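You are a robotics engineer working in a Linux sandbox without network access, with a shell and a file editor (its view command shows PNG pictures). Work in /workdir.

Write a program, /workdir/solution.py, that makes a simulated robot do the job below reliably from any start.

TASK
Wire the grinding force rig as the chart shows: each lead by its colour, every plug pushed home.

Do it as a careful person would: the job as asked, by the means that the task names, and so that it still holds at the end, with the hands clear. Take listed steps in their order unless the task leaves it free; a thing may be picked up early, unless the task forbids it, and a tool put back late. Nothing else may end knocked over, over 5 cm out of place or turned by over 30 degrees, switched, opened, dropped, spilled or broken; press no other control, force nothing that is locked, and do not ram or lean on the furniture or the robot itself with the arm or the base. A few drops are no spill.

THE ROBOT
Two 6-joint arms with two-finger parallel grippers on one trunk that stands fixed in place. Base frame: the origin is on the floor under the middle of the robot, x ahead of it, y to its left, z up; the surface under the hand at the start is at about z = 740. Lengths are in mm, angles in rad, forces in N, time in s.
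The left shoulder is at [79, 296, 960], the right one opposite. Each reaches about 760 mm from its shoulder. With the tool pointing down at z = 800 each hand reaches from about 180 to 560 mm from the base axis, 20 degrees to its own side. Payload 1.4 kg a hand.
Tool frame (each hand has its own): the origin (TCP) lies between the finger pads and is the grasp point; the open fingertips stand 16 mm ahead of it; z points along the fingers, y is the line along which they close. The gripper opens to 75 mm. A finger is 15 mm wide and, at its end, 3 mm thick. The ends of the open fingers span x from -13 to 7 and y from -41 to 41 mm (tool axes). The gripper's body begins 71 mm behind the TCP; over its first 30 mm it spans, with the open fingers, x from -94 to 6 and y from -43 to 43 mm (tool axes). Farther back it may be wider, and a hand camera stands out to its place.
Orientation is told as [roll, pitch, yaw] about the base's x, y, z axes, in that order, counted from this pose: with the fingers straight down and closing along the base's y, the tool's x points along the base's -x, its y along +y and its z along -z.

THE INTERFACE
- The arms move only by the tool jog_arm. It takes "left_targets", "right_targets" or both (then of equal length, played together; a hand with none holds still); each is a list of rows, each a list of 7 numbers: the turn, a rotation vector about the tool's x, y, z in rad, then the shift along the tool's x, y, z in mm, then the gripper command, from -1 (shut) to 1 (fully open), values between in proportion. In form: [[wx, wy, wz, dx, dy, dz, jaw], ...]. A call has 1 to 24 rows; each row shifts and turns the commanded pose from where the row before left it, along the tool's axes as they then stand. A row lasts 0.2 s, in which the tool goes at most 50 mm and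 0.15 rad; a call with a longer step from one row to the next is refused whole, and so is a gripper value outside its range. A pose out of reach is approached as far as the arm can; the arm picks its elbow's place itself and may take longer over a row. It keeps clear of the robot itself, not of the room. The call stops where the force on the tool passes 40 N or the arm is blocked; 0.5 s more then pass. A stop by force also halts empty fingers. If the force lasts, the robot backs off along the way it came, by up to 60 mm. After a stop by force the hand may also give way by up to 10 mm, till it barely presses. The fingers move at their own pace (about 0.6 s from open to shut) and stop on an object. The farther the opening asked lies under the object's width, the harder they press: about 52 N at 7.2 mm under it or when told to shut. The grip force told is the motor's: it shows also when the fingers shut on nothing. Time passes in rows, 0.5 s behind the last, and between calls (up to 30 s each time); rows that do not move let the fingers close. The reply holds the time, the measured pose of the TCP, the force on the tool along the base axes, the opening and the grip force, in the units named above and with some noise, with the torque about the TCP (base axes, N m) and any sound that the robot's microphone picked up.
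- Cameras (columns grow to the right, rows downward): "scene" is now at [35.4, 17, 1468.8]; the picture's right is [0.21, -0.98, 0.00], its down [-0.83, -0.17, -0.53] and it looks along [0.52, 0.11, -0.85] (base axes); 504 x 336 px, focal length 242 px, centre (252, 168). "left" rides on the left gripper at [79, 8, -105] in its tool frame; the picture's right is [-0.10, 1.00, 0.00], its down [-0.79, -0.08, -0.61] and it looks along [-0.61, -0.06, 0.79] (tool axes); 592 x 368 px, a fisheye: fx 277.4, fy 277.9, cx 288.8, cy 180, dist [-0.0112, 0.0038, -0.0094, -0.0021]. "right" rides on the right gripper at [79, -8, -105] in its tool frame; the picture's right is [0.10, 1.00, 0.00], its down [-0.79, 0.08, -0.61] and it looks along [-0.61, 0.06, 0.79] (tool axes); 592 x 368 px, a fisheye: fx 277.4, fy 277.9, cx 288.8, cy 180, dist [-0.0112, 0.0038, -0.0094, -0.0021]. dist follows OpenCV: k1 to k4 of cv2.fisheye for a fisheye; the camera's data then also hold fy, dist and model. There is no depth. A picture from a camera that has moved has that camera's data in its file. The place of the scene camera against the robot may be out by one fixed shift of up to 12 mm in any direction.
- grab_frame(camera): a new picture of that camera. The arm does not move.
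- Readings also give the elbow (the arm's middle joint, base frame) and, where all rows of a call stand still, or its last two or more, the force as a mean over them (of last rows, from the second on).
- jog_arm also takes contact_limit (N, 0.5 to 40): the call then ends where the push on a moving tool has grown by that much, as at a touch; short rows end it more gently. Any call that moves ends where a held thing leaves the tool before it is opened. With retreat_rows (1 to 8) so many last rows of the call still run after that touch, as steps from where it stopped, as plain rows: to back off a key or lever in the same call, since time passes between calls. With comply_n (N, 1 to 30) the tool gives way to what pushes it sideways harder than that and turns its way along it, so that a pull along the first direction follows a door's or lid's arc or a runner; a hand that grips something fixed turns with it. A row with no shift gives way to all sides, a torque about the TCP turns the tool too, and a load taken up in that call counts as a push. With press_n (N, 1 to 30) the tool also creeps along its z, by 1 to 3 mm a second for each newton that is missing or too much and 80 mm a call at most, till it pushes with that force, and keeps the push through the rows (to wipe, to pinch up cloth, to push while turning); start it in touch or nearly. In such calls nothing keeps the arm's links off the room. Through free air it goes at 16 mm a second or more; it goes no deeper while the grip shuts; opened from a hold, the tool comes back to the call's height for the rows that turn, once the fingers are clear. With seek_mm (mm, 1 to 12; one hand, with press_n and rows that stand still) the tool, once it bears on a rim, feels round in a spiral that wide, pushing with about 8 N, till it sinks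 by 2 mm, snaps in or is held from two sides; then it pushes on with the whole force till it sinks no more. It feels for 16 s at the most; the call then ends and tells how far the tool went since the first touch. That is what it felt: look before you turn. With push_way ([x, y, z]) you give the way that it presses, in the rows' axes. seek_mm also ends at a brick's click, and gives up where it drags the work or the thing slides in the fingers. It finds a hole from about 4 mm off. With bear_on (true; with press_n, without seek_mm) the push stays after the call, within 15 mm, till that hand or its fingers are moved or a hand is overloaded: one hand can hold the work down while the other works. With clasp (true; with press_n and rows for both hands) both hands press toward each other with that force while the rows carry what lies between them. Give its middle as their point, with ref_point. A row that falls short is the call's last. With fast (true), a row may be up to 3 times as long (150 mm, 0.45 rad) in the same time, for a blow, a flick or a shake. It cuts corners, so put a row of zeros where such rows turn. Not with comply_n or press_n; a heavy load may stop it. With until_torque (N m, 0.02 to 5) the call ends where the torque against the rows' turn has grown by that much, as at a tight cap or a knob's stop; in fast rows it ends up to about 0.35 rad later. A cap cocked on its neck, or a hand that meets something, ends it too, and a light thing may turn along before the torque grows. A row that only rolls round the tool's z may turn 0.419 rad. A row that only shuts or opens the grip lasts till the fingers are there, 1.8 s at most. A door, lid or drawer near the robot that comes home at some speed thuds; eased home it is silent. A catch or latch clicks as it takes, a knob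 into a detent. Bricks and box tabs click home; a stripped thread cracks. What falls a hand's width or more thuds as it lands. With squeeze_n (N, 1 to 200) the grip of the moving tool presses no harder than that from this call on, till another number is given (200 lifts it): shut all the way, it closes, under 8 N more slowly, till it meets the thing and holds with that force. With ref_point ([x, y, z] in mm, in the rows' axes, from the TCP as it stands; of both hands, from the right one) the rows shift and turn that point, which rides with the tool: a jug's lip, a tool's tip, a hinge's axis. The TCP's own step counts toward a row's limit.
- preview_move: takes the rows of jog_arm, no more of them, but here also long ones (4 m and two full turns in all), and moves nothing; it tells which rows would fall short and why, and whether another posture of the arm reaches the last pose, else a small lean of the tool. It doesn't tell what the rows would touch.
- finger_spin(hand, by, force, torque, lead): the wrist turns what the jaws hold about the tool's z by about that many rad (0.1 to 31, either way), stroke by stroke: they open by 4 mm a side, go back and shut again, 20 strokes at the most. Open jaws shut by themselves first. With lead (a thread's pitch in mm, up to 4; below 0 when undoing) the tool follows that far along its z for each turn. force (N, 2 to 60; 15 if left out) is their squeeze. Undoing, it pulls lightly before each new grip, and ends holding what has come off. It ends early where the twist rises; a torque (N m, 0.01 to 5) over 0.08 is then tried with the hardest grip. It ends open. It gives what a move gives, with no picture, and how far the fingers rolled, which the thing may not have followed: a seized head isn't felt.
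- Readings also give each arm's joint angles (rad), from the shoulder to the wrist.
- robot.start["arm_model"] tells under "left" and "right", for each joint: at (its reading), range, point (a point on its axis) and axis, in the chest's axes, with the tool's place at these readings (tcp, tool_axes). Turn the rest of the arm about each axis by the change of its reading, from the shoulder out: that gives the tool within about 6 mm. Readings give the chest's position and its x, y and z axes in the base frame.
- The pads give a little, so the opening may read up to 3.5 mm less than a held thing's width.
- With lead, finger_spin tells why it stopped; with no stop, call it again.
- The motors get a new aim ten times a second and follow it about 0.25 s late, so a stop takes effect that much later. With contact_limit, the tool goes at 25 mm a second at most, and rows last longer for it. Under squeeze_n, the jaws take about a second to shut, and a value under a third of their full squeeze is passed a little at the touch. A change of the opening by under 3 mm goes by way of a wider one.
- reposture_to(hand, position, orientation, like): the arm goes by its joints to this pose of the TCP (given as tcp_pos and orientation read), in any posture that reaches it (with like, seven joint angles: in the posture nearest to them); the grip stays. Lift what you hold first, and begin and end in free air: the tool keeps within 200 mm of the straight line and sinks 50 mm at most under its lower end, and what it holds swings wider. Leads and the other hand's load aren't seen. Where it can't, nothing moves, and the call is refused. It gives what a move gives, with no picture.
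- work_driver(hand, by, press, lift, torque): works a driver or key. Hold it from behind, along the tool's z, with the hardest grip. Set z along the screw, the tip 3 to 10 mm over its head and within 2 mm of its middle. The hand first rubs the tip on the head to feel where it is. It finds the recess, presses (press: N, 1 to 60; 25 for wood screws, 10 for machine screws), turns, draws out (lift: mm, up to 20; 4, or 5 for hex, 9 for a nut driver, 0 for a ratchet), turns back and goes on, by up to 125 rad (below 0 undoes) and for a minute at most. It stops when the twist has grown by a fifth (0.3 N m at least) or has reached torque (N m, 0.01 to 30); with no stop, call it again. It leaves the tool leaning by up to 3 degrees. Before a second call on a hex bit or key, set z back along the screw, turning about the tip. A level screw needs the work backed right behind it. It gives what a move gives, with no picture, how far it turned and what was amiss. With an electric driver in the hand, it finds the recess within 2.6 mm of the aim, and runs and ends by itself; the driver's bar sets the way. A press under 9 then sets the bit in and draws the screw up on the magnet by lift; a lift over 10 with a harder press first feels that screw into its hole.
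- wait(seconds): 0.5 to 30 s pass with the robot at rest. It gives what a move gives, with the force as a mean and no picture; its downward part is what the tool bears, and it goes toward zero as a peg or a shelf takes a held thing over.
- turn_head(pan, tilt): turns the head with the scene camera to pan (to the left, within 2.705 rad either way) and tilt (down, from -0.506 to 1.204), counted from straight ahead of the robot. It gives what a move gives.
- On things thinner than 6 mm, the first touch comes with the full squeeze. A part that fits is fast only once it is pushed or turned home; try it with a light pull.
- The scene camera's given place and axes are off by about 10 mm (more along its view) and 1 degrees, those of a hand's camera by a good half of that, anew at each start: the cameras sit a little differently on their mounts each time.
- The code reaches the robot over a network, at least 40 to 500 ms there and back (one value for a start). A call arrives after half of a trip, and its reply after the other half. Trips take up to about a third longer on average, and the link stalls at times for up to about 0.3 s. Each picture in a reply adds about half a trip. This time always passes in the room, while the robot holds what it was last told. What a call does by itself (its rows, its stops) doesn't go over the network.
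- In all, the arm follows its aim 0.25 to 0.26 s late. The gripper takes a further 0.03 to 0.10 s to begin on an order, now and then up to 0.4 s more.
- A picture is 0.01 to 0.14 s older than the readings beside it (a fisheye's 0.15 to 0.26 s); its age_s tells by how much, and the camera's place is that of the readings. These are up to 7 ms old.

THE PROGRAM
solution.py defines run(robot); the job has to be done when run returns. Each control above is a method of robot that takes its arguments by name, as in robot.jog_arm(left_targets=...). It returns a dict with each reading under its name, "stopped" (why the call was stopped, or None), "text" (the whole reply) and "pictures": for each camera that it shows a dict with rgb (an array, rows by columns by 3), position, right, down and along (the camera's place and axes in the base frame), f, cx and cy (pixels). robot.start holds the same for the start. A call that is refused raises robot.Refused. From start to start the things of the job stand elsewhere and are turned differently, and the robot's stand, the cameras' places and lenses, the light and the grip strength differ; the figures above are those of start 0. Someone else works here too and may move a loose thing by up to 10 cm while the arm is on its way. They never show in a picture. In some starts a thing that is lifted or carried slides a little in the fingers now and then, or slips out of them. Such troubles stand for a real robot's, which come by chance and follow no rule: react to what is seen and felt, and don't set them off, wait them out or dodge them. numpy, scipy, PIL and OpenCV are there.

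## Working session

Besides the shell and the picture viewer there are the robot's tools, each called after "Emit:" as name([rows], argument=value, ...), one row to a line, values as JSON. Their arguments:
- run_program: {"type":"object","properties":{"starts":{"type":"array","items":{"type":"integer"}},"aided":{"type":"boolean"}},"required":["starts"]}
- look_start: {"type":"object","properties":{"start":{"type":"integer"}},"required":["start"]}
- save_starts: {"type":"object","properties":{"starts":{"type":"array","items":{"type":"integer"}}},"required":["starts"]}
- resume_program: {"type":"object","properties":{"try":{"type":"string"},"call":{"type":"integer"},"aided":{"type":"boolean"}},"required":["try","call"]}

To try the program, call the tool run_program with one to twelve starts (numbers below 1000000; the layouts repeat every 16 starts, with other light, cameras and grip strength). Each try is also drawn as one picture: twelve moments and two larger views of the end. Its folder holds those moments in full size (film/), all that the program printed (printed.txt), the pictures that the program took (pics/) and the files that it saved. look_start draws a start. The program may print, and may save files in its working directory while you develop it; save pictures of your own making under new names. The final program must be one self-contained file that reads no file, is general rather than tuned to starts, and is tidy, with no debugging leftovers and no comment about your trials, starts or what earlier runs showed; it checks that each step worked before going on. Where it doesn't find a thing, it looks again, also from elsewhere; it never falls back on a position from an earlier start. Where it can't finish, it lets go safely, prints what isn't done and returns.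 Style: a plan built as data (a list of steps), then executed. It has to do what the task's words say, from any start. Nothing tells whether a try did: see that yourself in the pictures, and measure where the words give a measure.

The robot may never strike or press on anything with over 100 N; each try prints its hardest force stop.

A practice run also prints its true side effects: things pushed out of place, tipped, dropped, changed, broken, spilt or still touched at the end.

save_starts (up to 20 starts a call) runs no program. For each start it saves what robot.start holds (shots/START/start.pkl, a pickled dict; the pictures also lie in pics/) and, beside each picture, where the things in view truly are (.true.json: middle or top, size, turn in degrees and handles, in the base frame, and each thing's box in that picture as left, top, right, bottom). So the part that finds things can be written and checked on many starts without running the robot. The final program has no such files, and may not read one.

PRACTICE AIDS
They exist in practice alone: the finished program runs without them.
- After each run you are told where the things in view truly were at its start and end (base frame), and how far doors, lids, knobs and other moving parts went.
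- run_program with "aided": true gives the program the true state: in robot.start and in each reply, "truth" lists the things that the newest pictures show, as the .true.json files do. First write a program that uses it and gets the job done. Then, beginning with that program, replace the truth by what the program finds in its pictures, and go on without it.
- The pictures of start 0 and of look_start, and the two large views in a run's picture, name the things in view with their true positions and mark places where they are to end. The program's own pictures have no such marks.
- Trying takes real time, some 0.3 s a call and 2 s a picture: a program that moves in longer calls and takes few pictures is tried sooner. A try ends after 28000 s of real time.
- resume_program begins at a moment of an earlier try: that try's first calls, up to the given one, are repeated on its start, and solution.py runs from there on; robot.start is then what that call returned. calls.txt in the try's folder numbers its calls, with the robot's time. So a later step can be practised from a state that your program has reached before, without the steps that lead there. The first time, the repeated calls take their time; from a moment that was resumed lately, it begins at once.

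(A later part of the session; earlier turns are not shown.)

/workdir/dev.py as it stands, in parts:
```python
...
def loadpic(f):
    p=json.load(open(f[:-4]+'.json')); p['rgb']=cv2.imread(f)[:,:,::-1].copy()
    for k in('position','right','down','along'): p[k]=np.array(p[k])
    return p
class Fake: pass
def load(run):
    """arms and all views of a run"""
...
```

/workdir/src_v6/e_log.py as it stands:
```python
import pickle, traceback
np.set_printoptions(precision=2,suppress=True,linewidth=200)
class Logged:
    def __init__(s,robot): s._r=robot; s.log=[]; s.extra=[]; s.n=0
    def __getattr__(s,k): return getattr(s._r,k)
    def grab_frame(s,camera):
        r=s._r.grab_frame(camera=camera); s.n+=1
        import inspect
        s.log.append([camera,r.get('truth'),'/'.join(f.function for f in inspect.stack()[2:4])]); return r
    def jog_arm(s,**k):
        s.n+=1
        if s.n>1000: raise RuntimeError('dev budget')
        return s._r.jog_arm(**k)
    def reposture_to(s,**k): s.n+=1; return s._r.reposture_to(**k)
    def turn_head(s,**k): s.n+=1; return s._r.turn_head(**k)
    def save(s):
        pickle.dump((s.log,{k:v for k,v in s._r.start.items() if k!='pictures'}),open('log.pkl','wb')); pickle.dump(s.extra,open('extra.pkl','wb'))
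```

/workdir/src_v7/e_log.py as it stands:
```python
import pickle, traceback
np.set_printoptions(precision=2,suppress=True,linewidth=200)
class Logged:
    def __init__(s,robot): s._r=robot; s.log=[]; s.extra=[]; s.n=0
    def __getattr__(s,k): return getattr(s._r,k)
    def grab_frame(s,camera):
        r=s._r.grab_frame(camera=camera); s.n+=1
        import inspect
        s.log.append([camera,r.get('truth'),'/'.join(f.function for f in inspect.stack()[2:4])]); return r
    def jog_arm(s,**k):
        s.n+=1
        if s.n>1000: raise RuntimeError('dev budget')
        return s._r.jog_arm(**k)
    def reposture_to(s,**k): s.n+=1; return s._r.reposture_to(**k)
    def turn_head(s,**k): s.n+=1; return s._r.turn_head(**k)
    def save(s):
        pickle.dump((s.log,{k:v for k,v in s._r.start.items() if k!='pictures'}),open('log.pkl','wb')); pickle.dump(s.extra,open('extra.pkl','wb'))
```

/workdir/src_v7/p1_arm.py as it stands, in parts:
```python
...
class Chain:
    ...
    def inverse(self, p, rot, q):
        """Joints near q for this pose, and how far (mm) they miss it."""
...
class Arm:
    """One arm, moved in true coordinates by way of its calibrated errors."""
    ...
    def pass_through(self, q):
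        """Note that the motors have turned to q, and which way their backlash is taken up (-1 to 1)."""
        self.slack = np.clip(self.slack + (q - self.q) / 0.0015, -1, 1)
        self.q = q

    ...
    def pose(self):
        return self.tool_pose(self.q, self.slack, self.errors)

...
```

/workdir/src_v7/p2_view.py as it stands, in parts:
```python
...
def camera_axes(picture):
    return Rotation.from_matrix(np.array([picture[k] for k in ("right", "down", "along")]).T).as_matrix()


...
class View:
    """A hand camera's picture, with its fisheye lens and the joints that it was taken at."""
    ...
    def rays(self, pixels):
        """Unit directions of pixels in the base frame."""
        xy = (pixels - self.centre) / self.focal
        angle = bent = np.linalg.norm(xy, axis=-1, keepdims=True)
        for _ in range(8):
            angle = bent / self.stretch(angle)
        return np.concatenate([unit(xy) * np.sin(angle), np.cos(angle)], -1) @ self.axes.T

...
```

View /workdir/v/a.png

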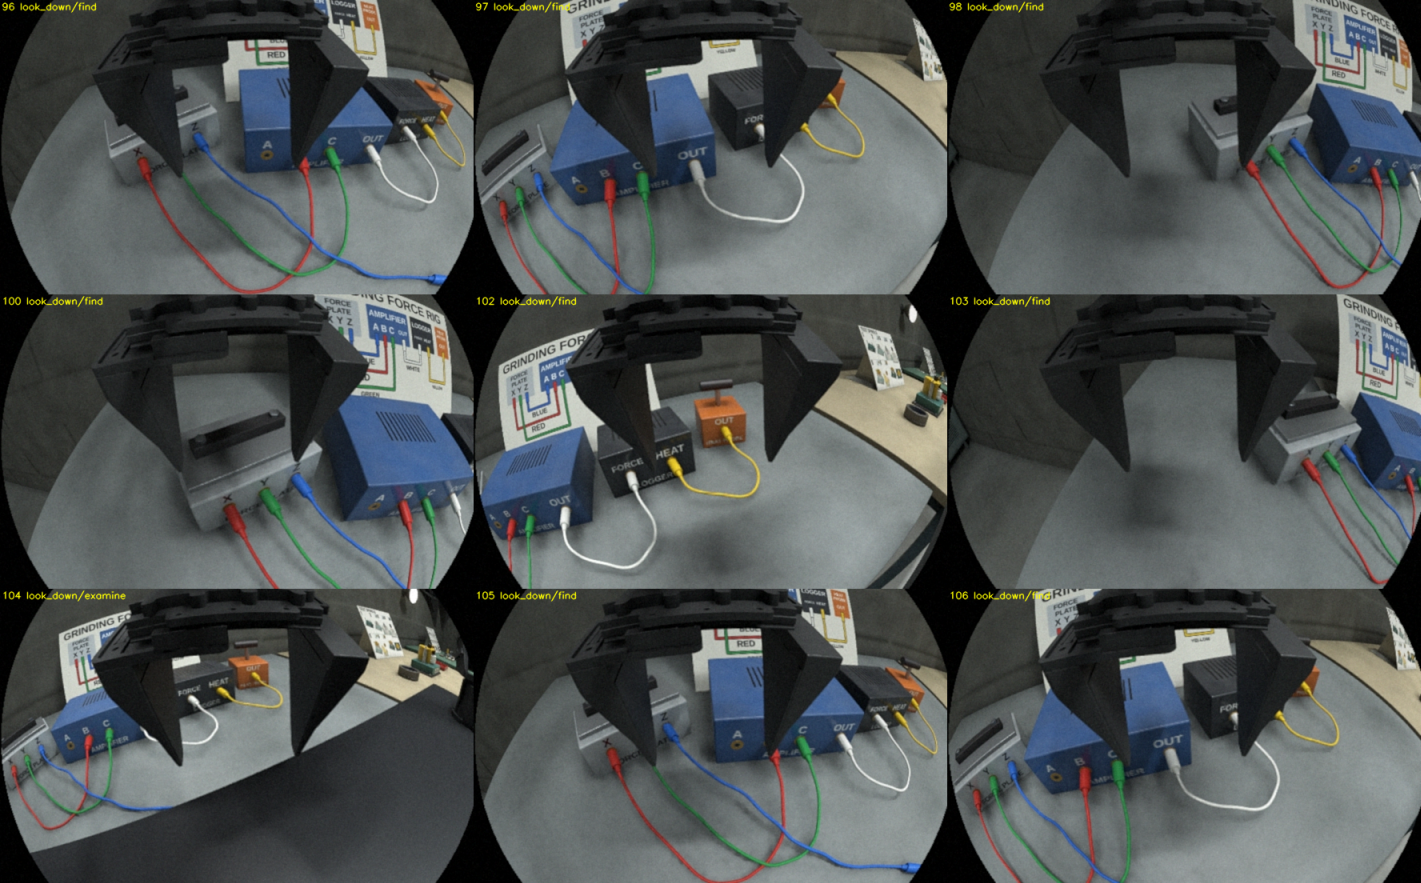

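```bash
cd /workdir; cat > t_edge.py <<'E'
from dev import *
d='runs/063_start109/pics/'
fs=[f for f in sorted(glob.glob(d+'*.png'),key=lambda f:int(os.path.basename(f).split('_')[0])) if not os.path.basename(f).startswith('000')]
log,st=pickle.load(open('runs/063_start109/log.pkl','rb')); ex=[e for e in pickle.load(open('runs/063_start109/extra.pkl','rb')) if e[0]=='left']
st=dict(st); st['pictures']={c:loadpic(f'{d}000_{c}.png') for c in('left','right','scene')}
rb=Fake(); rb.start=st; arm=Arm(rb,'left'); arm.errors=ex[0][1]
def view(f):
    p=loadpic(f); rot=camera_axes(p)@arm.mount[1].T
    arm.pass_through(arm.chain.inverse(p['position']-rot@arm.mount[0],rot,arm.chain.home)[0]); return View(p,arm,arm.q,arm.slack)
v=view(fs[104]); print(v.place,arm.pose[0])
# edge points read from the flipped, 0.8-scaled panel
for u,w in ((100,826),(300,752)):
    px=np.array([591-u/.8,367-(w-589)/.8]); r=v.rays(px); print([ (v.place+r*(z-v.place[2])/r[2]).round() for z in (780,820,860)])
p=st['pictures']['scene']; ax=camera_axes(p)
cv2.imwrite('v/a.png',cv2.resize(np.clip(p['rgb'][:,:,::-1]*1.6,0,255).astype(np.uint8),None,fx=2,fy=2)); print(p['position'],ax,p['f'])
E
python3 t_edge.py
```

```text
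[ 68.97  68.99 970.13] [167.14  18.15 892.59]
[array([248., 160., 780.]), array([210., 141., 820.]), array([172., 122., 860.])]
[array([ 234., -113.,  780.]), array([199., -74., 820.]), array([164., -36., 860.])]
[  31.2   11.4 1464.2] [[ 0.15 -0.87  0.47]
 [-0.99 -0.13  0.07]
 [ 0.   -0.48 -0.88]] 237.2
```

View /workdir/v/a.png

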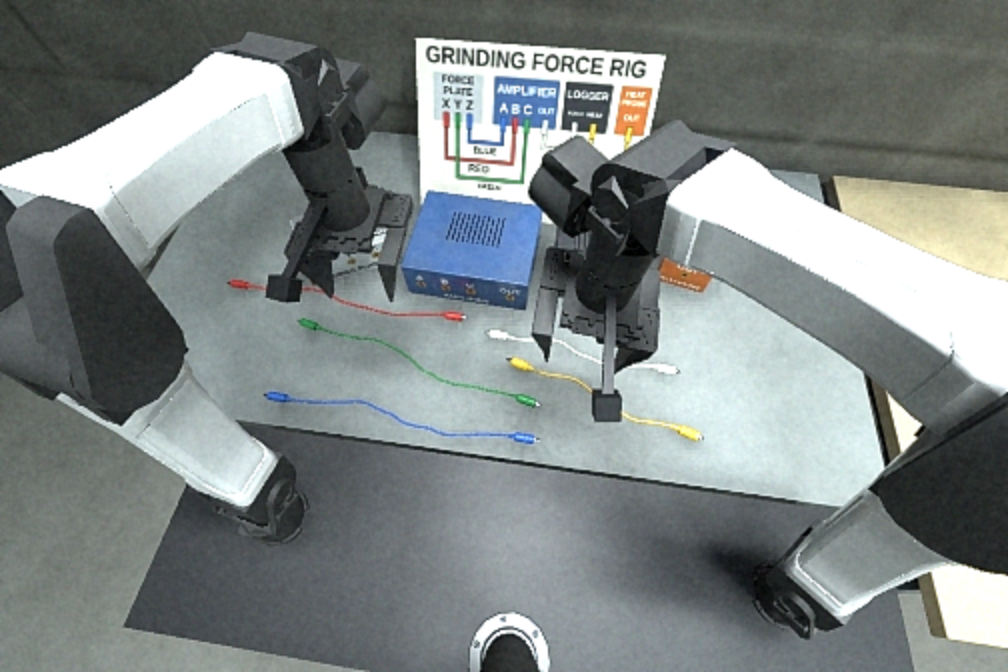

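```bash
cd /workdir && ls && wc -l src/* && cat mk.sh mkfinal.sh && diff -r src src_v7 && echo same
```

```text
dev.py
ed.py
lint.py
mk.sh
mkfinal.sh
mont.py
old
pics
runs
shots
show.py
show2.py
solution.py
src
src_v1
src_v2
src_v3
src_v4
src_v5
src_v6
src_v7
start0
t_86.py
t_86b.py
t_90.py
t_aim.py
t_bar.py
t_bar2.py
t_c.py
t_down.py
t_e.py
t_edge.py
t_el.py
t_el2.py
t_exp.py
t_f.py
t_f2.py
t_face.py
t_h.py
t_h2.py
t_h3.py
t_h4.py
t_h5.py
t_h6.py
t_h7.py
t_h8.py
t_hz.py
t_id.py
t_id2.py
t_ins.py
t_l.py
t_m.py
t_n.py
t_o.py
t_o2.py
t_p.py
t_pe.py
t_q.py
t_qs.py
t_r.py
t_ru.py
t_s.py
t_sh.py
t_shs.py
t_st.py
t_sv.py
t_tr.py
t_un.py
t_w.py
t_w2.py
t_wp.py
t_wp2.py
t_x.py
v
   12 src/e_collect.py
   14 src/e_id.py
   17 src/e_log.py
   12 src/e_prev.py
   21 src/e_settle.py
    9 src/e_try.py
    7 src/e_unc.py
   84 src/p0_head.py
  228 src/p1_arm.py
  102 src/p2_view.py
  113 src/p3_rings.py
  183 src/p4_rig.py
  275 src/p5_leads.py
  701 src/p6_job.py
 1778 total
#!/bin/bash
cd /workdir; cat src/p*.py src/e_log.py src/e_$1.py > solution.py; python3 -m pyflakes solution.py 2>/dev/null | head; python3 -c "import solution"
#!/bin/bash
cd /workdir; cat src/p*.py | grep -v ' #D$' > solution.py; python3 -c "import solution"; python3 lint.py solution.py
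same
```

```bash
cd /workdir && cat src/p0_head.py src/p1_arm.py
```

```text
"""Wire the grinding force rig as its chart shows.

Lengths are in mm, angles in rad, forces in N, all in the robot's base frame.
"""
from collections import namedtuple
from contextlib import suppress
from itertools import combinations, product

import cv2
import numpy as np
from scipy.optimize import least_squares, minimize
from scipy.spatial.transform import Rotation

UP = np.array([0.0, 0.0, 1.0])
TABLE = 740.0

# The chart: each lead's two sockets, the left one first.
CHART = {
    "red": (("force plate", "X"), ("amplifier", "B")),
    "green": (("force plate", "Y"), ("amplifier", "C")),
    "blue": (("force plate", "Z"), ("amplifier", "A")),
    "white": (("amplifier", "OUT"), ("logger", "FORCE")),
    "yellow": (("logger", "HEAT"), ("heat probe", "OUT")),
}

# The rig from left to right: box size, and each socket's place to the right of the front's middle.
Box = namedtuple("Box", "width depth height sockets")
RIG = {
    "force plate": Box(170, 110, 99, {"X": -45, "Y": 0, "Z": 45}),
    "amplifier": Box(220, 180, 85, {"A": -80, "B": -35, "C": 10, "OUT": 80}),
    "logger": Box(150, 120, 85, {"FORCE": -35, "HEAT": 35}),
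    "heat probe": Box(90, 90, 70, {"OUT": 0}),
}
SOCKET_Z = TABLE + 40
DEVICES_OF = {"left": ("force plate", "amplifier"), "right": ("heat probe", "logger", "amplifier")}


class Trouble(Exception):
    """A step did not work."""


# ---------------------------------------------------------------- geometry

def unit(v):
    return v / (np.linalg.norm(v, axis=-1, keepdims=True) + 1e-12)


def wrap(angle):
    return (angle + np.pi) % (2 * np.pi) - np.pi


def heading(yaw):
    return np.array([np.cos(yaw), np.sin(yaw), 0.0])


def rightward(yaw):
    return heading(yaw - np.pi / 2)


def bearing(v):
    return np.arctan2(v[..., 1], v[..., 0])


def apart(a, b):
    """Distance seen from above."""
    return np.linalg.norm(a[..., :2] - b[..., :2], axis=-1)


def turn(rotvec):
    return Rotation.from_rotvec(rotvec).as_matrix()


def turn_between(a, b):
    """Rotation vector, in the base frame, that takes orientation a to b."""
    return Rotation.from_matrix(b @ a.T).as_rotvec()


FINGERS_DOWN = np.diag([-1.0, 1.0, -1.0])


def attitude(yaw, pitch=0.0, roll=0.0):
    """Tool axes: fingers swung forward by pitch, rolled about the heading, facing yaw."""
    return Rotation.from_euler("yxz", [-pitch, roll, yaw]).as_matrix() @ FINGERS_DOWN


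# ---------------------------------------------------------------- arms

# Sections of a finger along the tool's z: (z, x of its front edge, thickness); its rear edge is at x = 5.5.
FINGER = ((16, -4.5, 2.5), (-4, -32, 5.9), (-45, -62, 32))
JOINTS, ELBOW = [0, 1, 3, 4, 5, 6], 2
TRUNK = np.array([215.0, 440.0, 875.0])  # the robot's own block reaches up to this x, |y| and z
STIFFNESS = np.array([80.0, 80.0, 80.0, 10.0, 10.0, 10.0])  # N m / rad
# What the readings leave out, with usual values and their spread: each joint's offset, sag (rad / N m)
# and backlash; the camera's shift and turn on its mount; the arm's height.
OFFSET, SAG, BACKLASH = slice(0, 6), slice(6, 12), slice(12, 18)
MOUNT_SHIFT, MOUNT_TURN, HEIGHT = slice(18, 21), slice(21, 24), 24
ERROR_USUAL = np.r_[np.zeros(6), 0.05 / STIFFNESS, np.array([1.5, 0.4, 0.4, 1.2, 1.2, 1.3]) / 1000, np.zeros(6), 4.8]
ERROR_SPREAD = np.r_[np.repeat([0.01, 0.05], 3), 0.015 / STIFFNESS, np.full(6, 0.0006), np.repeat([6, 0.012], 3), 1.5]


class Chain:
    """Kinematics of one arm; forward() also takes stacks of joint vectors."""

    def __init__(self, start, side):
        model, chest = start["arm_model"][side], np.array(start["chest position"])
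        self.home = np.array(model["at"])[JOINTS]
        self.limits = np.array(model["range"])[JOINTS]
        self.limits[ELBOW] = 0.74, 2.86  # stretched farther, the arm sways; folded farther, it nears its own shoulder
        self.points = np.array(model["point"])[JOINTS] + chest
        self.axes = unit(np.array(model["axis"])[JOINTS])
        self.cross = np.array([np.cross(np.eye(3), axis) for axis in self.axes])
        self.tcp = np.array(model["tcp"]) + chest
        self.tool = Rotation.from_matrix(np.array(model["tool_axes"]).T).as_matrix()

    def forward(self, q):
        """TCP, tool axes, and each joint's axis and point."""
        angle = (q - self.home)[..., None, None]
        turns = np.eye(3) + np.sin(angle) * self.cross + (1 - np.cos(angle)) * (self.cross @ self.cross)
        rot = np.broadcast_to(np.eye(3), turns.shape[:-3] + (3, 3))
        shift, axes, points = 0.0, [], []
        for j in range(6):
            axes.append(rot @ self.axes[j])
            points.append(rot @ self.points[j] + shift)
            rot = rot @ turns[..., j, :, :]
            shift = points[-1] - rot @ self.points[j]
        return rot @ self.tcp + shift, rot @ self.tool, np.stack(axes, -2), np.stack(points, -2)

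    def weight_torque(self, q):
        """Rough torque (N m) of the links' weight on each joint."""
        tcp, rot, axes, points = self.forward(q)
        masses = [(1, 1.0, points[..., 2, :]), (2, 1.0, points[..., 3, :]),
                  (5, 1.0, tcp + rot @ np.array([-40.0, 0.0, -120.0]))]
        torque = 0.0
        for last_joint, kg, centre in masses:
            moment = np.cross(centre[..., None, :] - points, -0.00981 * kg * UP)
            torque = torque + (moment * axes).sum(-1) * (np.arange(6) <= last_joint)
        return torque

    def inverse(self, p, rot, q):
        """Joints near q for this pose, and how far (mm) they miss it."""
        weight = np.repeat([1.0, 200.0], 3)
        for _ in range(40):
            at, now, axes, points = self.forward(q)
            error = np.r_[p - at, turn_between(now, rot)] * weight
            if np.linalg.norm(error) < 0.005:
                break
            jac = np.hstack([np.cross(axes, at - points), axes]).T * weight[:, None]
            step = np.linalg.solve(jac.T @ jac + 10 * np.eye(6), jac.T @ error)
            q = np.clip(q + step * min(1.0, 0.4 / (abs(step).max() + 1e-9)), *self.limits.T)
        return q, np.linalg.norm(error)


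class Arm:
    """One arm, moved in true coordinates by way of its calibrated errors."""

    def __init__(self, robot, side):
        self.robot, self.side = robot, side
        self.chain = Chain(robot.start, side)
        self.sign = 1 if side == "left" else -1
        # Joint offsets turn the hand, but hardly shift it in the middle of its workspace.
        self.middle = np.array([420.0, self.sign * 280, 820])
        self.middle_q = self.chain.inverse(self.middle, FINGERS_DOWN, self.chain.home)[0]
        self.errors = ERROR_USUAL.copy()
        self.opening = 75.0
        self.snapped = self.cut_short = False
        self.q, self.slack = self.chain.home, np.zeros(6)
        self.take_reply(robot.start)
        self.command = self.reading
        picture = robot.start["pictures"][side]
        p, rot = self.reading
        self.mount = rot.T @ (picture["position"] - p), rot.T @ camera_axes(picture)

    def take_reply(self, reply):
        self.reply = reply
        rot = Rotation.from_euler("xyz", reply[self.side + "_orientation"]).as_matrix() @ FINGERS_DOWN
        self.reading = np.array(reply[self.side + "_tcp_pos"]), rot
        self.pass_through(self.chain.inverse(*self.reading, np.array(reply[self.side + "_joint angles"])[JOINTS])[0])
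        self.width, self.force = reply[self.side + "_width"], np.array(reply[self.side + "_force"])

    def pass_through(self, q):
        """Note that the motors have turned to q, and which way their backlash is taken up (-1 to 1)."""
        self.slack = np.clip(self.slack + (q - self.q) / 0.0015, -1, 1)
        self.q = q

    def bend(self, q, slack, errors):
        return errors[OFFSET] + errors[SAG] * self.chain.weight_torque(q) - errors[BACKLASH] * slack

    def shift(self, errors):
        return self.middle - self.chain.forward(self.middle_q + errors[OFFSET])[0] + errors[HEIGHT] * UP

    def tool_pose(self, q, slack, errors):
        p, rot = self.chain.forward(q + self.bend(q, slack, errors))[:2]
        return p + self.shift(errors), rot

    def camera_mount(self, errors):
        return self.mount[0] + errors[MOUNT_SHIFT], self.mount[1] @ turn(errors[MOUNT_TURN])

    def camera_pose(self, q, slack, errors):
        p, rot = self.tool_pose(q, slack, errors)
        place, axes = self.camera_mount(errors)
        return p + rot @ place, rot @ axes

    @property
    def pose(self):
        return self.tool_pose(self.q, self.slack, self.errors)

    def where(self, point):
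        p, rot = self.pose
        return p + rot @ point

    def solve(self, p, rot, slack=0.0, exact=True):
        """Joint readings at which the tool truly has this pose (or nearly, if not exact); None if out of reach."""
        bent, miss = self.chain.inverse(p - self.shift(self.errors), rot, self.chain.home)
        q = bent
        for _ in range(3):
            q = bent - self.bend(q, slack, self.errors)
        within = np.clip(q, *(self.chain.limits + [0.06, -0.06]).T)
        reached = miss + 100 * abs(q - within).max() < (0.5 if exact else 15)
        clear = not self.meets_trunk(*self.chain.forward(within)[:2]) and not self.meets_trunk(p, rot, -6)
        return within if reached and clear else None

    def meets_trunk(self, p, rot, margin=0.0):
        return any((abs(point) < TRUNK + margin).all() for point in (p, p + rot @ self.mount[0]))

    def aim(self, p, rot, slack=0.0, exact=True):
        q = self.solve(p, rot, slack, exact)
        if q is None:
            raise Trouble(f"the {self.side} arm does not reach {np.round(p)}")
        return q

    def lead_for(self, q, force, point):
        """How far the soft joints' aim has to lead for a force at a point of the tool."""
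        p, rot, axes, points = self.chain.forward(q)
        return np.cross(axes, p + rot @ point - points) @ force / 1000 / STIFFNESS

    def play(self, poses, step=48.0):
        """Go straight through poses of the motors' own frame; return why the call stopped, if it did."""
        rows, (p0, rot0) = [], self.command
        jaw = float(np.clip(self.opening / 37.5 - 1, -1, 1))
        for p, rot in poses:
            spin = turn_between(rot0, rot)
            count = int(max(np.linalg.norm(p - p0) / step, np.linalg.norm(spin) / 0.14)) + 1
            for k in range(count):
                axes = turn(spin * k / count) @ rot0
                rows.append([*map(float, spin @ axes / count), *map(float, (p - p0) @ axes / count), jaw])
            p0, rot0 = p, rot
        for first in range(0, len(rows), 24):
            self.take_reply(self.robot.jog_arm(**{self.side + "_targets": rows[first:first + 24]}))
            self.snapped |= "snap" in self.reply["text"]
            self.cut_short |= "out of reach" in self.reply["text"]
            for l in self.reply["text"].split("\n"): #D
                if "heard" in l or "stopped" in l or "reach" in l: print("      !", self.robot.n, l) #D
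            if self.reply["stopped"]:
                self.command = self.reading
                return self.reply["stopped"]
        self.command = p0, rot0
        return None

    def trace(self, targets, step=48.0):
        """Aim the motors at one joint target after the other."""
        return self.play([self.chain.forward(q)[:2] for q in targets], step)

    def go(self, *poses, rest=1, step=35.0):
        targets = [self.aim(*pose, exact=False) for pose in poses]
        for q in targets[:-1]:
            self.pass_through(q)
        if self.trace(targets + targets[-1:] * rest, step):
            raise Trouble(f"the {self.side} arm was stopped: {self.reply['stopped']}")

    def creep(self, point, goal, way, gaps, last=np.inf):
        """Bring a point of the tool toward a goal in short straight steps, each mending the last one's error.

        Returns how far the point is then short of its last aim, and how far aside of it.
        """
        for last, gap in zip([last, *gaps], gaps):
            error = goal - gap * way - self.where(point)
            ahead = error @ way
            step = min(ahead, last - gap + 1) * way + 0.85 * (error - ahead * way)
            if self.play([(self.command[0] + step * min(1.0, 25 / np.linalg.norm(step)), self.command[1])]):
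                raise Trouble(f"the {self.side} arm was stopped: {self.reply['stopped']}")
        error = goal - gaps[-1] * way - self.where(point)
        return error @ way, np.linalg.norm(np.cross(error, way))

    @property
    def astray(self):
        """Whether the hand is far from its command: it is held back, or the robot has cut a move short."""
        (p, rot), (at, now) = self.command, self.reading
        return np.linalg.norm(p - at) > 20 or np.linalg.norm(turn_between(now, rot)) > 0.1

    def start_afresh(self):
        """In free air: give the arm a command outright, a little above where it is, to count on from."""
        self.cut_short = False
        p, rot = self.reading[0] + 15 * UP, self.reading[1]
        self.take_reply(self.robot.reposture_to(
            hand=self.side, position=p.tolist(), like=self.reply[self.side + "_joint angles"],
            orientation=Rotation.from_matrix(rot @ FINGERS_DOWN).as_euler("xyz").tolist()))
        self.command = self.reading if self.reply["stopped"] else (p, rot)

    def set_opening(self, opening):
        """Open or shut the fingers; a stop by force halts them, so they are told again."""
        self.opening = opening
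        for _ in range(3):
            if not self.play([self.command] * 2):
                break

    def look(self):
        picture = self.robot.grab_frame(camera=self.side)["pictures"][self.side]
        print('      lag', np.round(self.command[0] - self.reading[0], 1), np.round(turn_between(self.reading[1], self.command[1]), 3)) #D
        rot = camera_axes(picture) @ self.mount[1].T
        q = self.chain.inverse(picture["position"] - rot @ self.mount[0], rot, self.q)[0]
        return View(picture, self, q, self.slack)
```

```bash
cd /workdir && cat src/p2_view.py src/p3_rings.py src/p4_rig.py
```

```text
# ---------------------------------------------------------------- cameras

def camera_axes(picture):
    return Rotation.from_matrix(np.array([picture[k] for k in ("right", "down", "along")]).T).as_matrix()


def white_balanced(rgb):
    """The picture without its colour cast, taking the bench and the wall for grey."""
    pixels = rgb[::3, ::3].reshape(-1, 3)
    pixels = pixels[(pixels.min(1) > 35) & (pixels.max(1) < 235) & (pixels.max(1) < 1.5 * pixels.min(1))]
    if not len(pixels):
        return rgb
    return rgb / np.median(pixels / pixels.mean(1, keepdims=True), 0)


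class View:
    """A hand camera's picture, with its fisheye lens and the joints that it was taken at."""

    def __init__(self, picture, arm, q, slack):
        self.rgb = white_balanced(np.asarray(picture["rgb"], np.float32))
        self.focal = np.array([picture["f"], picture["fy"]])
        self.centre = np.array([picture["cx"], picture["cy"]])
        self.dist = picture["dist"]
        self.arm, self.q, self.slack, self.opening = arm, q, slack, arm.width
        self.update()

    def update(self):
        """Place the camera by the arm's latest calibration."""
        self.place, self.axes = self.arm.camera_pose(self.q, self.slack, self.arm.errors)

    def stretch(self, angle):
        return 1 + sum(k * angle ** (2 * n + 2) for n, k in enumerate(self.dist))

    def lens(self, points):
        """Pixels of points given in the camera's own axes."""
        side = np.linalg.norm(points[..., :2], axis=-1, keepdims=True) + 1e-9
        angle = np.minimum(np.arctan2(side, points[..., 2:]), 1.4)
        return points[..., :2] / side * angle * self.stretch(angle) * self.focal + self.centre

    def pixels(self, points):
        return self.lens((points - self.place) @ self.axes)

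    def rays(self, pixels):
        """Unit directions of pixels in the base frame."""
        xy = (pixels - self.centre) / self.focal
        angle = bent = np.linalg.norm(xy, axis=-1, keepdims=True)
        for _ in range(8):
            angle = bent / self.stretch(angle)
        return np.concatenate([unit(xy) * np.sin(angle), np.cos(angle)], -1) @ self.axes.T

    def on_plane(self, pixels, point, normal):
        rays = self.rays(pixels)
        return self.place + rays * ((point - self.place) @ normal / (rays @ normal))[..., None]

    def shows(self, points, margin=4):
        pixels = self.pixels(points)
        inside = ((pixels > margin) & (pixels < np.array(self.rgb.shape[1::-1]) - 1 - margin)).all(-1)
        return inside & (unit(points - self.place) @ self.axes[:, 2] > 0.55)

    def sample(self, points, image=None):
        """The picture's (or a same-sized image's) values at a two-dimensional array of points."""
        pixels = self.pixels(points).astype(np.float32)
        return cv2.remap(self.rgb if image is None else image, pixels[..., 0], pixels[..., 1], cv2.INTER_LINEAR)

    def fingers(self):
        """Mask of the pixels that the hand's own fingers cover."""
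        mask = np.zeros(self.rgb.shape[:2], np.float32)
        place, axes = self.arm.camera_mount(self.arm.errors)
        for side, sections in product((-1, 1), (FINGER[:2], FINGER[1:])):
            points = np.array([[x, side * (self.opening / 2 + y), z] for z, front, thick in sections
                               for x in (5.5, front) for y in (0, thick)])
            fill_hull(mask, self.lens((points - place) @ axes))
        return mask


def fill_hull(mask, pixels):
    cv2.fillConvexPoly(mask, cv2.convexHull(np.round(pixels).astype(np.int32)), 1.0)


def plane_grid(origin, across, down, columns, rows):
    return origin + columns[None, :, None] * across + rows[:, None, None] * down


def outline(pixels, corner, shape, fine=4):
    """Soft mask of the pixels' convex hull, in a window of this shape that begins at corner."""
    mask = np.zeros((shape[0] * fine, shape[1] * fine), np.uint8)
    hull = cv2.convexHull(np.round(((pixels - corner + 0.5) * fine - 0.5) * 16).astype(np.int32))
    cv2.fillConvexPoly(mask, hull, 255, cv2.LINE_8, 4)
    return cv2.resize(mask, shape[::-1], interpolation=cv2.INTER_AREA).astype(np.float32) / 255


def peak(scores):
    """Column and row of the highest score, to a fraction of a step."""
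    row, column = np.clip(np.unravel_index(scores.argmax(), scores.shape), 1, np.array(scores.shape) - 2)

    def vertex(a, b, c):
        return np.clip((a - c) / (2 * (a - 2 * b + c) - 1e-9), -1, 1)

    return np.array([column + vertex(*scores[row, column - 1:column + 2]),
                     row + vertex(*scores[row - 1:row + 2, column])])


# ---------------------------------------------------------------- finding sockets

Ring = namedtuple("Ring", "pixel device")
CIRCLE = np.linspace(0, 2 * np.pi, 12, endpoint=False)


def ring_colours(view, centres, yaw, scale=1.0):
    """Colours of the hole, the brass and the panel round each centre, on an upright panel facing yaw."""
    spokes = np.cos(CIRCLE)[:, None] * rightward(yaw) + np.sin(CIRCLE)[:, None] * UP
    radii = np.array([0.7, 1.8, 5.5, 6.5, 7.5, 10.8, 12.0]) * scale
    colours = view.sample(centres[:, None] + (radii[:, None, None] * spokes).reshape(-1, 3))
    colours = colours.reshape(len(centres), len(radii), len(CIRCLE), 3) + 4
    return colours[:, :2].mean((1, 2)), colours[:, 2:5].mean(1), colours[:, 5:].mean(1)


def brassiness(colour):
    red, green, blue = np.moveaxis(colour, -1, 0)
    return np.minimum(red, 2.6 * green - 0.8 * red) - blue


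def ring_score(hole, brass, panel):
    """High for a dark hole in a whole, even ring of brass that stands out from its panel."""
    level = brass[..., 0].mean(1)
    whole = np.sort(brassiness(brass), 1)[:, :4].mean(1) / level
    dark = (np.sort(brass[..., 0], 1)[:, :4].mean(1) - hole[:, 0]) / level
    distinct = np.median(brassiness(brass) - brassiness(panel), 1) / level
    return np.minimum(np.minimum(whole, 1.3 * dark), 1.3 * distinct)


def device_of(view, point, yaw):
    """Which device a ring belongs to, by the colour of the panel beside it."""
    beside = plane_grid(point, rightward(yaw), -UP, np.array([-22, -19, -16, 16, 19, 22]), np.arange(-4, 13, 4))
    red, _, blue = np.median(view.sample(beside), (0, 1)) + 4
    brass = ring_colours(view, point[None], yaw)[1][..., 0].mean()
    if red > 2.0 * blue:
        return "heat probe"
    if blue > 1.35 * red:
        return "amplifier"
    return "force plate" if blue > 0.72 * brass else "logger"


def ring_middle(view, point, yaw, radius=9.5):
    """Pixel of the exact middle of the ring seen about at a point: where it is most symmetric."""
    steps = np.arange(-14, 14.01, 0.5)
    patch = view.sample(plane_grid(point, rightward(yaw), -UP, steps, steps))
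    patch = cv2.GaussianBlur(np.dstack([patch[..., 0], 1.5 * brassiness(patch)]), (0, 0), 1.0)
    y, x = np.mgrid[-19:20, -19:20]
    inside = np.hypot(x, y) <= 2 * radius

    def lopsided(shift):
        part = [cv2.getRectSubPix(patch[..., c], (39, 39), (28 + shift[0], 28 + shift[1])) for c in (0, 1)]
        part = np.dstack(part)
        return ((part - part[::-1, ::-1])[inside] ** 2).mean()

    shift = minimize(lopsided, [0, 0], method="Nelder-Mead", bounds=[(-5, 5)] * 2,
                     options={"initial_simplex": [[0, 0], [1, 0], [0, 1]], "xatol": 0.03, "fatol": 1e9}).x / 2
    return view.pixels(point + shift[0] * rightward(yaw) - shift[1] * UP)


def ring_near(view, point, yaw, reach):
    """Pixel of the free ring that lies within reach of a point of its panel, or None."""
    steps = np.arange(-reach, reach + 0.1)
    centres = plane_grid(point, rightward(yaw), -UP, steps, steps).reshape(-1, 3)
    scores = ring_score(*ring_colours(view, centres, yaw))
    view.ring_score = scores.max() #D
    return ring_middle(view, centres[scores.argmax()], yaw, 6.0) if scores.max() > 0.15 else None


def find_rings(view):
    """Every free socket that a hand camera's picture shows."""
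    red = np.log(view.rgb[..., 0] + 12)
    spots = []
    for size in (1.3, 2.2, 3.6):
        dip = cv2.GaussianBlur(red, (0, 0), 2 * size) - cv2.GaussianBlur(red, (0, 0), size)
        spots.append(np.argwhere((dip > 0.025) & (dip == cv2.dilate(dip, np.ones((5, 5)))))[:, ::-1])
    spots = np.vstack(spots).astype(float)
    spots = spots[view.rays(spots)[:, 2] < -0.1]
    centres = view.on_plane(spots, SOCKET_Z * UP, UP)
    centres = centres[np.linalg.norm(centres - view.place, axis=1) < 480]
    if not len(centres):
        return []
    yaws = (-0.4, 0.0, 0.4)
    scores = np.array([np.max([ring_score(*ring_colours(view, centres, yaw, scale)) for scale in (0.86, 1, 1.16)], 0)
                       for yaw in yaws])
    rings, taken = [], []
    for k in np.argsort(-scores.max(0)):
        if scores[:, k].max() < 0.17:
            break
        if all(np.linalg.norm(centres[k] - other) > 22 for other in taken):
            yaw = yaws[scores[:, k].argmax()]
            taken.append(centres[k])
            rings.append(Ring(ring_middle(view, centres[k], yaw), device_of(view, centres[k], yaw)))
    return rings


def find_fingertips(views):
    """Each open finger's tip: its place in the tool frame and its pixel, the same in all these views."""
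    light = np.quantile([np.log(view.rgb.max(2) + 10) for view in views], 0.7, axis=0).astype(np.float32)
    place, axes = views[0].arm.mount
    tips, slack = [], 30
    for side in (-1, 1):
        wedge = np.array([[x, side * (37.5 + y), z] for z, front, thick in FINGER[:2]
                          for x in (5.5, front) for y in (0, thick)])
        pixels = views[0].lens((wedge - place) @ axes)
        left, top = np.round(pixels[0]).astype(int) - [15, 8]
        shape = cv2.GaussianBlur(outline(pixels, [left, top], (27, 31)), (0, 0), 0.9)
        window = light[top - slack:top + 27 + slack, left - slack:left + 31 + slack]
        scores = cv2.matchTemplate(window, -shape, cv2.TM_CCOEFF_NORMED)
        if scores.max() > 0.8:
            tips.append((wedge[0], pixels[0] + peak(scores) - slack))
    return tips


# ---------------------------------------------------------------- the rig

Sighting = namedtuple("Sighting", "view device offsets pixels")


def on_front(pose, offsets):
    """Points at socket height on the front of a device whose front's middle is at pose = (x, y, yaw)."""
    return np.array([pose[0], pose[1], SOCKET_Z]) + np.multiply.outer(offsets, rightward(pose[2]))


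def off_sight(seen, pose, higher=0.0):
    """How far the sockets of a device in this pose lie off the lines along which they were seen."""
    return np.cross(on_front(pose, seen.offsets) + higher * UP - seen.view.place, seen.view.rays(seen.pixels))


def box_corners(pose, left, right, near, far, low, high):
    return np.array([[pose[0], pose[1], TABLE] + u * rightward(pose[2]) + v * heading(pose[2]) + w * UP
                     for u in (left, right) for v in (near, far) for w in (low, high)])


def hand_points(opening):
    """Points on the edges of the fingers, the gripper's body, the wrist and the camera, in the tool frame."""
    half = opening / 2
    sections = [(z, front, 5.5, half + thick) for z, front, thick in FINGER]
    sections += [(-60, -80, 5.5, max(half + 32, 46)), (-71, -94, 6, 46), (-101, -94, 6, 46), (-170, -80, -10, 35)]
    table = np.array(sections)[::-1]
    points = []
    for z in np.r_[np.linspace(16, -101, 17), -135, -170]:
        front, rear, side = (np.interp(z, table[:, 0], table[:, k]) for k in (1, 2, 3))
        points += [[x, y, z] for x in np.linspace(front, rear, 5) for y in (-side, 0, side)]
    points += [[x, y, z] for x in (64, 96) for y in (-24, 0, 24) for z in (-125, -90)]
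    return np.array(points)


class Rig:
    """Where the devices stand and what is plugged in; their sockets also calibrate the arms."""

    def __init__(self):
        self.poses = {}
        self.plugged = {}

    def socket(self, socket):
        device, label = socket
        return on_front(self.poses[device], RIG[device].sockets[label]), self.poses[device][2]

    def corner(self, device, end):
        """A device's left (-1) or right (1) front corner on the bench, and the ways along its front and its side."""
        pose = self.poses[device]
        corner = on_front(pose, end * RIG[device].width / 2) * [1, 1, 0] + TABLE * UP
        return corner, -end * rightward(pose[2]), heading(pose[2])

    def sightings(self, view):
        """The rings of this view, sorted to their sockets."""
        rings, found = find_rings(view), []
        for device, box in RIG.items():
            free = np.array([u for label, u in box.sockets.items() if (device, label) not in self.plugged], float)
            pixels = np.array([ring.pixel for ring in rings if ring.device == device])
            if not len(free) or not len(pixels):
                continue
            spots = view.on_plane(pixels, SOCKET_Z * UP, UP)
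            order = np.argsort(-spots[:, 1])
            gaps = np.linalg.norm(np.diff(spots[order], axis=0), axis=1)
            if len(pixels) == len(free) and (abs(gaps / np.diff(free) - 1) < 0.25).all():
                found.append(Sighting(view, device, free, pixels[order]))
            elif device in self.poses:
                expected = on_front(self.poses[device], free)
                spots = view.on_plane(pixels, expected[0], heading(self.poses[device][2]))
                misses = np.linalg.norm(expected[:, None] - spots, axis=2)
                near = misses.min(1) < 12
                if near.any():
                    found.append(Sighting(view, device, free[near], pixels[misses.argmin(1)[near]]))
        return found

    def place_roughly(self, seen):
        spots = seen.view.on_plane(seen.pixels, SOCKET_Z * UP, UP)
        yaw = self.poses[seen.device][2] if seen.device in self.poses else 0.0
        if len(spots) > 1:
            yaw = np.arctan2(*(spots[-1] - spots[0])[:2] * [1, -1])
        middle = spots.mean(0) - seen.offsets.mean() * rightward(yaw)
        self.poses[seen.device] = np.array([middle[0], middle[1], yaw])

    def calibrate(self, arm, sightings, tips, devices):
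        """Fit the arm's errors and the devices' poses to all sightings; return each one's misfit in pixels."""
        joints, slack = np.array([[seen.view.q, seen.view.slack] for seen in sightings]).transpose(1, 0, 2)
        which = np.concatenate([[k] * len(seen.offsets) for k, seen in enumerate(sightings)])
        pixels = np.vstack([seen.pixels for seen in sightings])
        lens, count = sightings[0].view.lens, len(ERROR_USUAL)
        start = np.array([self.poses[device] for device in devices])

        def unpack(x):
            poses = start + x[count:].reshape(-1, 3) * [50, 50, 0.5]
            return ERROR_USUAL + x[:count] * ERROR_SPREAD, dict(zip(devices, poses))

        def misfit(errors, poses):
            places, axes = arm.camera_pose(joints, slack, errors)
            points = np.vstack([on_front(poses[seen.device], seen.offsets) for seen in sightings])
            return lens(np.einsum("ni,nij->nj", points - places[which], axes[which])) - pixels

        def residuals(x, outlier):
            errors, poses = unpack(x)
            rings = misfit(errors, poses).ravel()
            place, axes = arm.camera_mount(errors)
            fingers = [lens((point - place) @ axes) - pixel for point, pixel in tips]
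            return np.r_[rings / 0.3 / (1 + (rings / outlier) ** 2) ** 0.33, np.ravel(fingers) / 0.3, x]

        x = np.r_[(arm.errors - ERROR_USUAL) / ERROR_SPREAD, np.zeros(start.size)]
        for outlier in (5.0, 0.8):
            x = least_squares(residuals, x, args=(outlier,), max_nfev=25, ftol=1e-4).x
        arm.errors, poses = unpack(x)
        self.poses.update(poses)
        for seen in sightings:
            seen.view.update()
        off = np.linalg.norm(misfit(arm.errors, poses), axis=1)
        return np.array([np.median(off[which == k]) for k in range(len(sightings))])

    def face(self, sightings):
        """Turn a device about its one free socket till its front looks the same in all these sightings of it."""
        device, offset = sightings[0].device, sightings[0].offsets[0]
        box, ring = RIG[device], on_front(self.poses[device], offset)
        across, up = np.arange(4 - box.width / 2, box.width / 2 - 4) - offset, np.arange(-36, 26)
        images = [(np.log(seen.view.rgb.mean(-1) + 15), cv2.dilate(seen.view.fingers(), np.ones((9, 9))))
                  for seen in sightings]

        def likeness(yaw):
            fronts = []
            for (view, _, _, pixels), (grey, fingers) in zip(sightings, images):
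                points = plane_grid(view.on_plane(pixels[0], ring, heading(yaw)), rightward(yaw), UP, across, up)
                front = view.sample(points, grey)
                detail = np.clip(cv2.GaussianBlur(front, (0, 0), 1) - cv2.GaussianBlur(front, (0, 0), 3), -0.15, 0.15)
                fronts.append(unit((detail * (view.shows(points) & (view.sample(points, fingers) < 0.5))).ravel()))
            return sum(a @ b for a, b in combinations(fronts, 2))

        yaw = max(np.linspace(-0.9, 0.9, 73), key=likeness)
        self.poses[device] = np.r_[(ring - offset * rightward(yaw))[:2], yaw]

    def misplaced(self, seen):
        """How far these rings are from where their device is thought to stand."""
        return np.linalg.norm(off_sight(seen, self.poses[seen.device]), axis=1).max()

    def follow(self, sightings, spread=(2.0, 2.0, 0.02)):
        """Bring a device's pose up to date from new sightings of it."""
        before = self.poses[sightings[0].device]

        def residuals(x):
            off = np.vstack([off_sight(seen, x[:3], x[3]) for seen in sightings])
            return np.r_[off.ravel() / 0.3, (x[:3] - before) / spread, x[3] / 0.9]

        self.poses[sightings[0].device] = least_squares(residuals, np.r_[before, 0]).x[:3]

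    def solids(self):
        """Everything to keep clear of, as (pose, left, right, near, far, low, high)."""
        solids = [(pose, -RIG[name].width / 2, RIG[name].width / 2, 0, RIG[name].depth, 0, RIG[name].height)
                  for name, pose in self.poses.items()]
        if "heat probe" in self.poses:
            solids.append((self.poses["heat probe"], -45, 45, 30, 60, 70, 127))
        for device, label in self.plugged:
            offset = RIG[device].sockets[label]
            solids.append((self.poses[device], offset - 7, offset + 7, -45, 0, 32, 47))
        return solids

    def distance(self, points):
        """How far each point is from the nearest solid or the space under it; below zero inside."""
        nearest = np.full(points.shape[:-1], 1000.0)
        for pose, left, right, near, far, _, high in self.solids():
            local = points - [pose[0], pose[1], TABLE]
            u, v = local @ rightward(pose[2]), local @ heading(pose[2])
            out = np.stack([np.maximum(left - u, u - right), np.maximum(near - v, v - far), local[..., 2] - high], -1)
            nearest = np.minimum(nearest, np.linalg.norm(np.maximum(out, 0), axis=-1) + np.minimum(out.max(-1), 0))
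        return nearest

    def hidden(self, view):
        """Mask of the pixels that the solids cover."""
        mask = np.zeros(view.rgb.shape[:2], np.float32)
        shares = np.linspace(0, 1, 5)[:, None, None, None]
        for solid in self.solids():
            corners = box_corners(*solid)
            points = (corners * shares + corners[:, None] * (1 - shares)).reshape(-1, 3)
            points = points[unit(points - view.place) @ view.axes[:, 2] > 0.2]
            if len(points) > 2:
                fill_hull(mask, view.pixels(points))
        return mask
```

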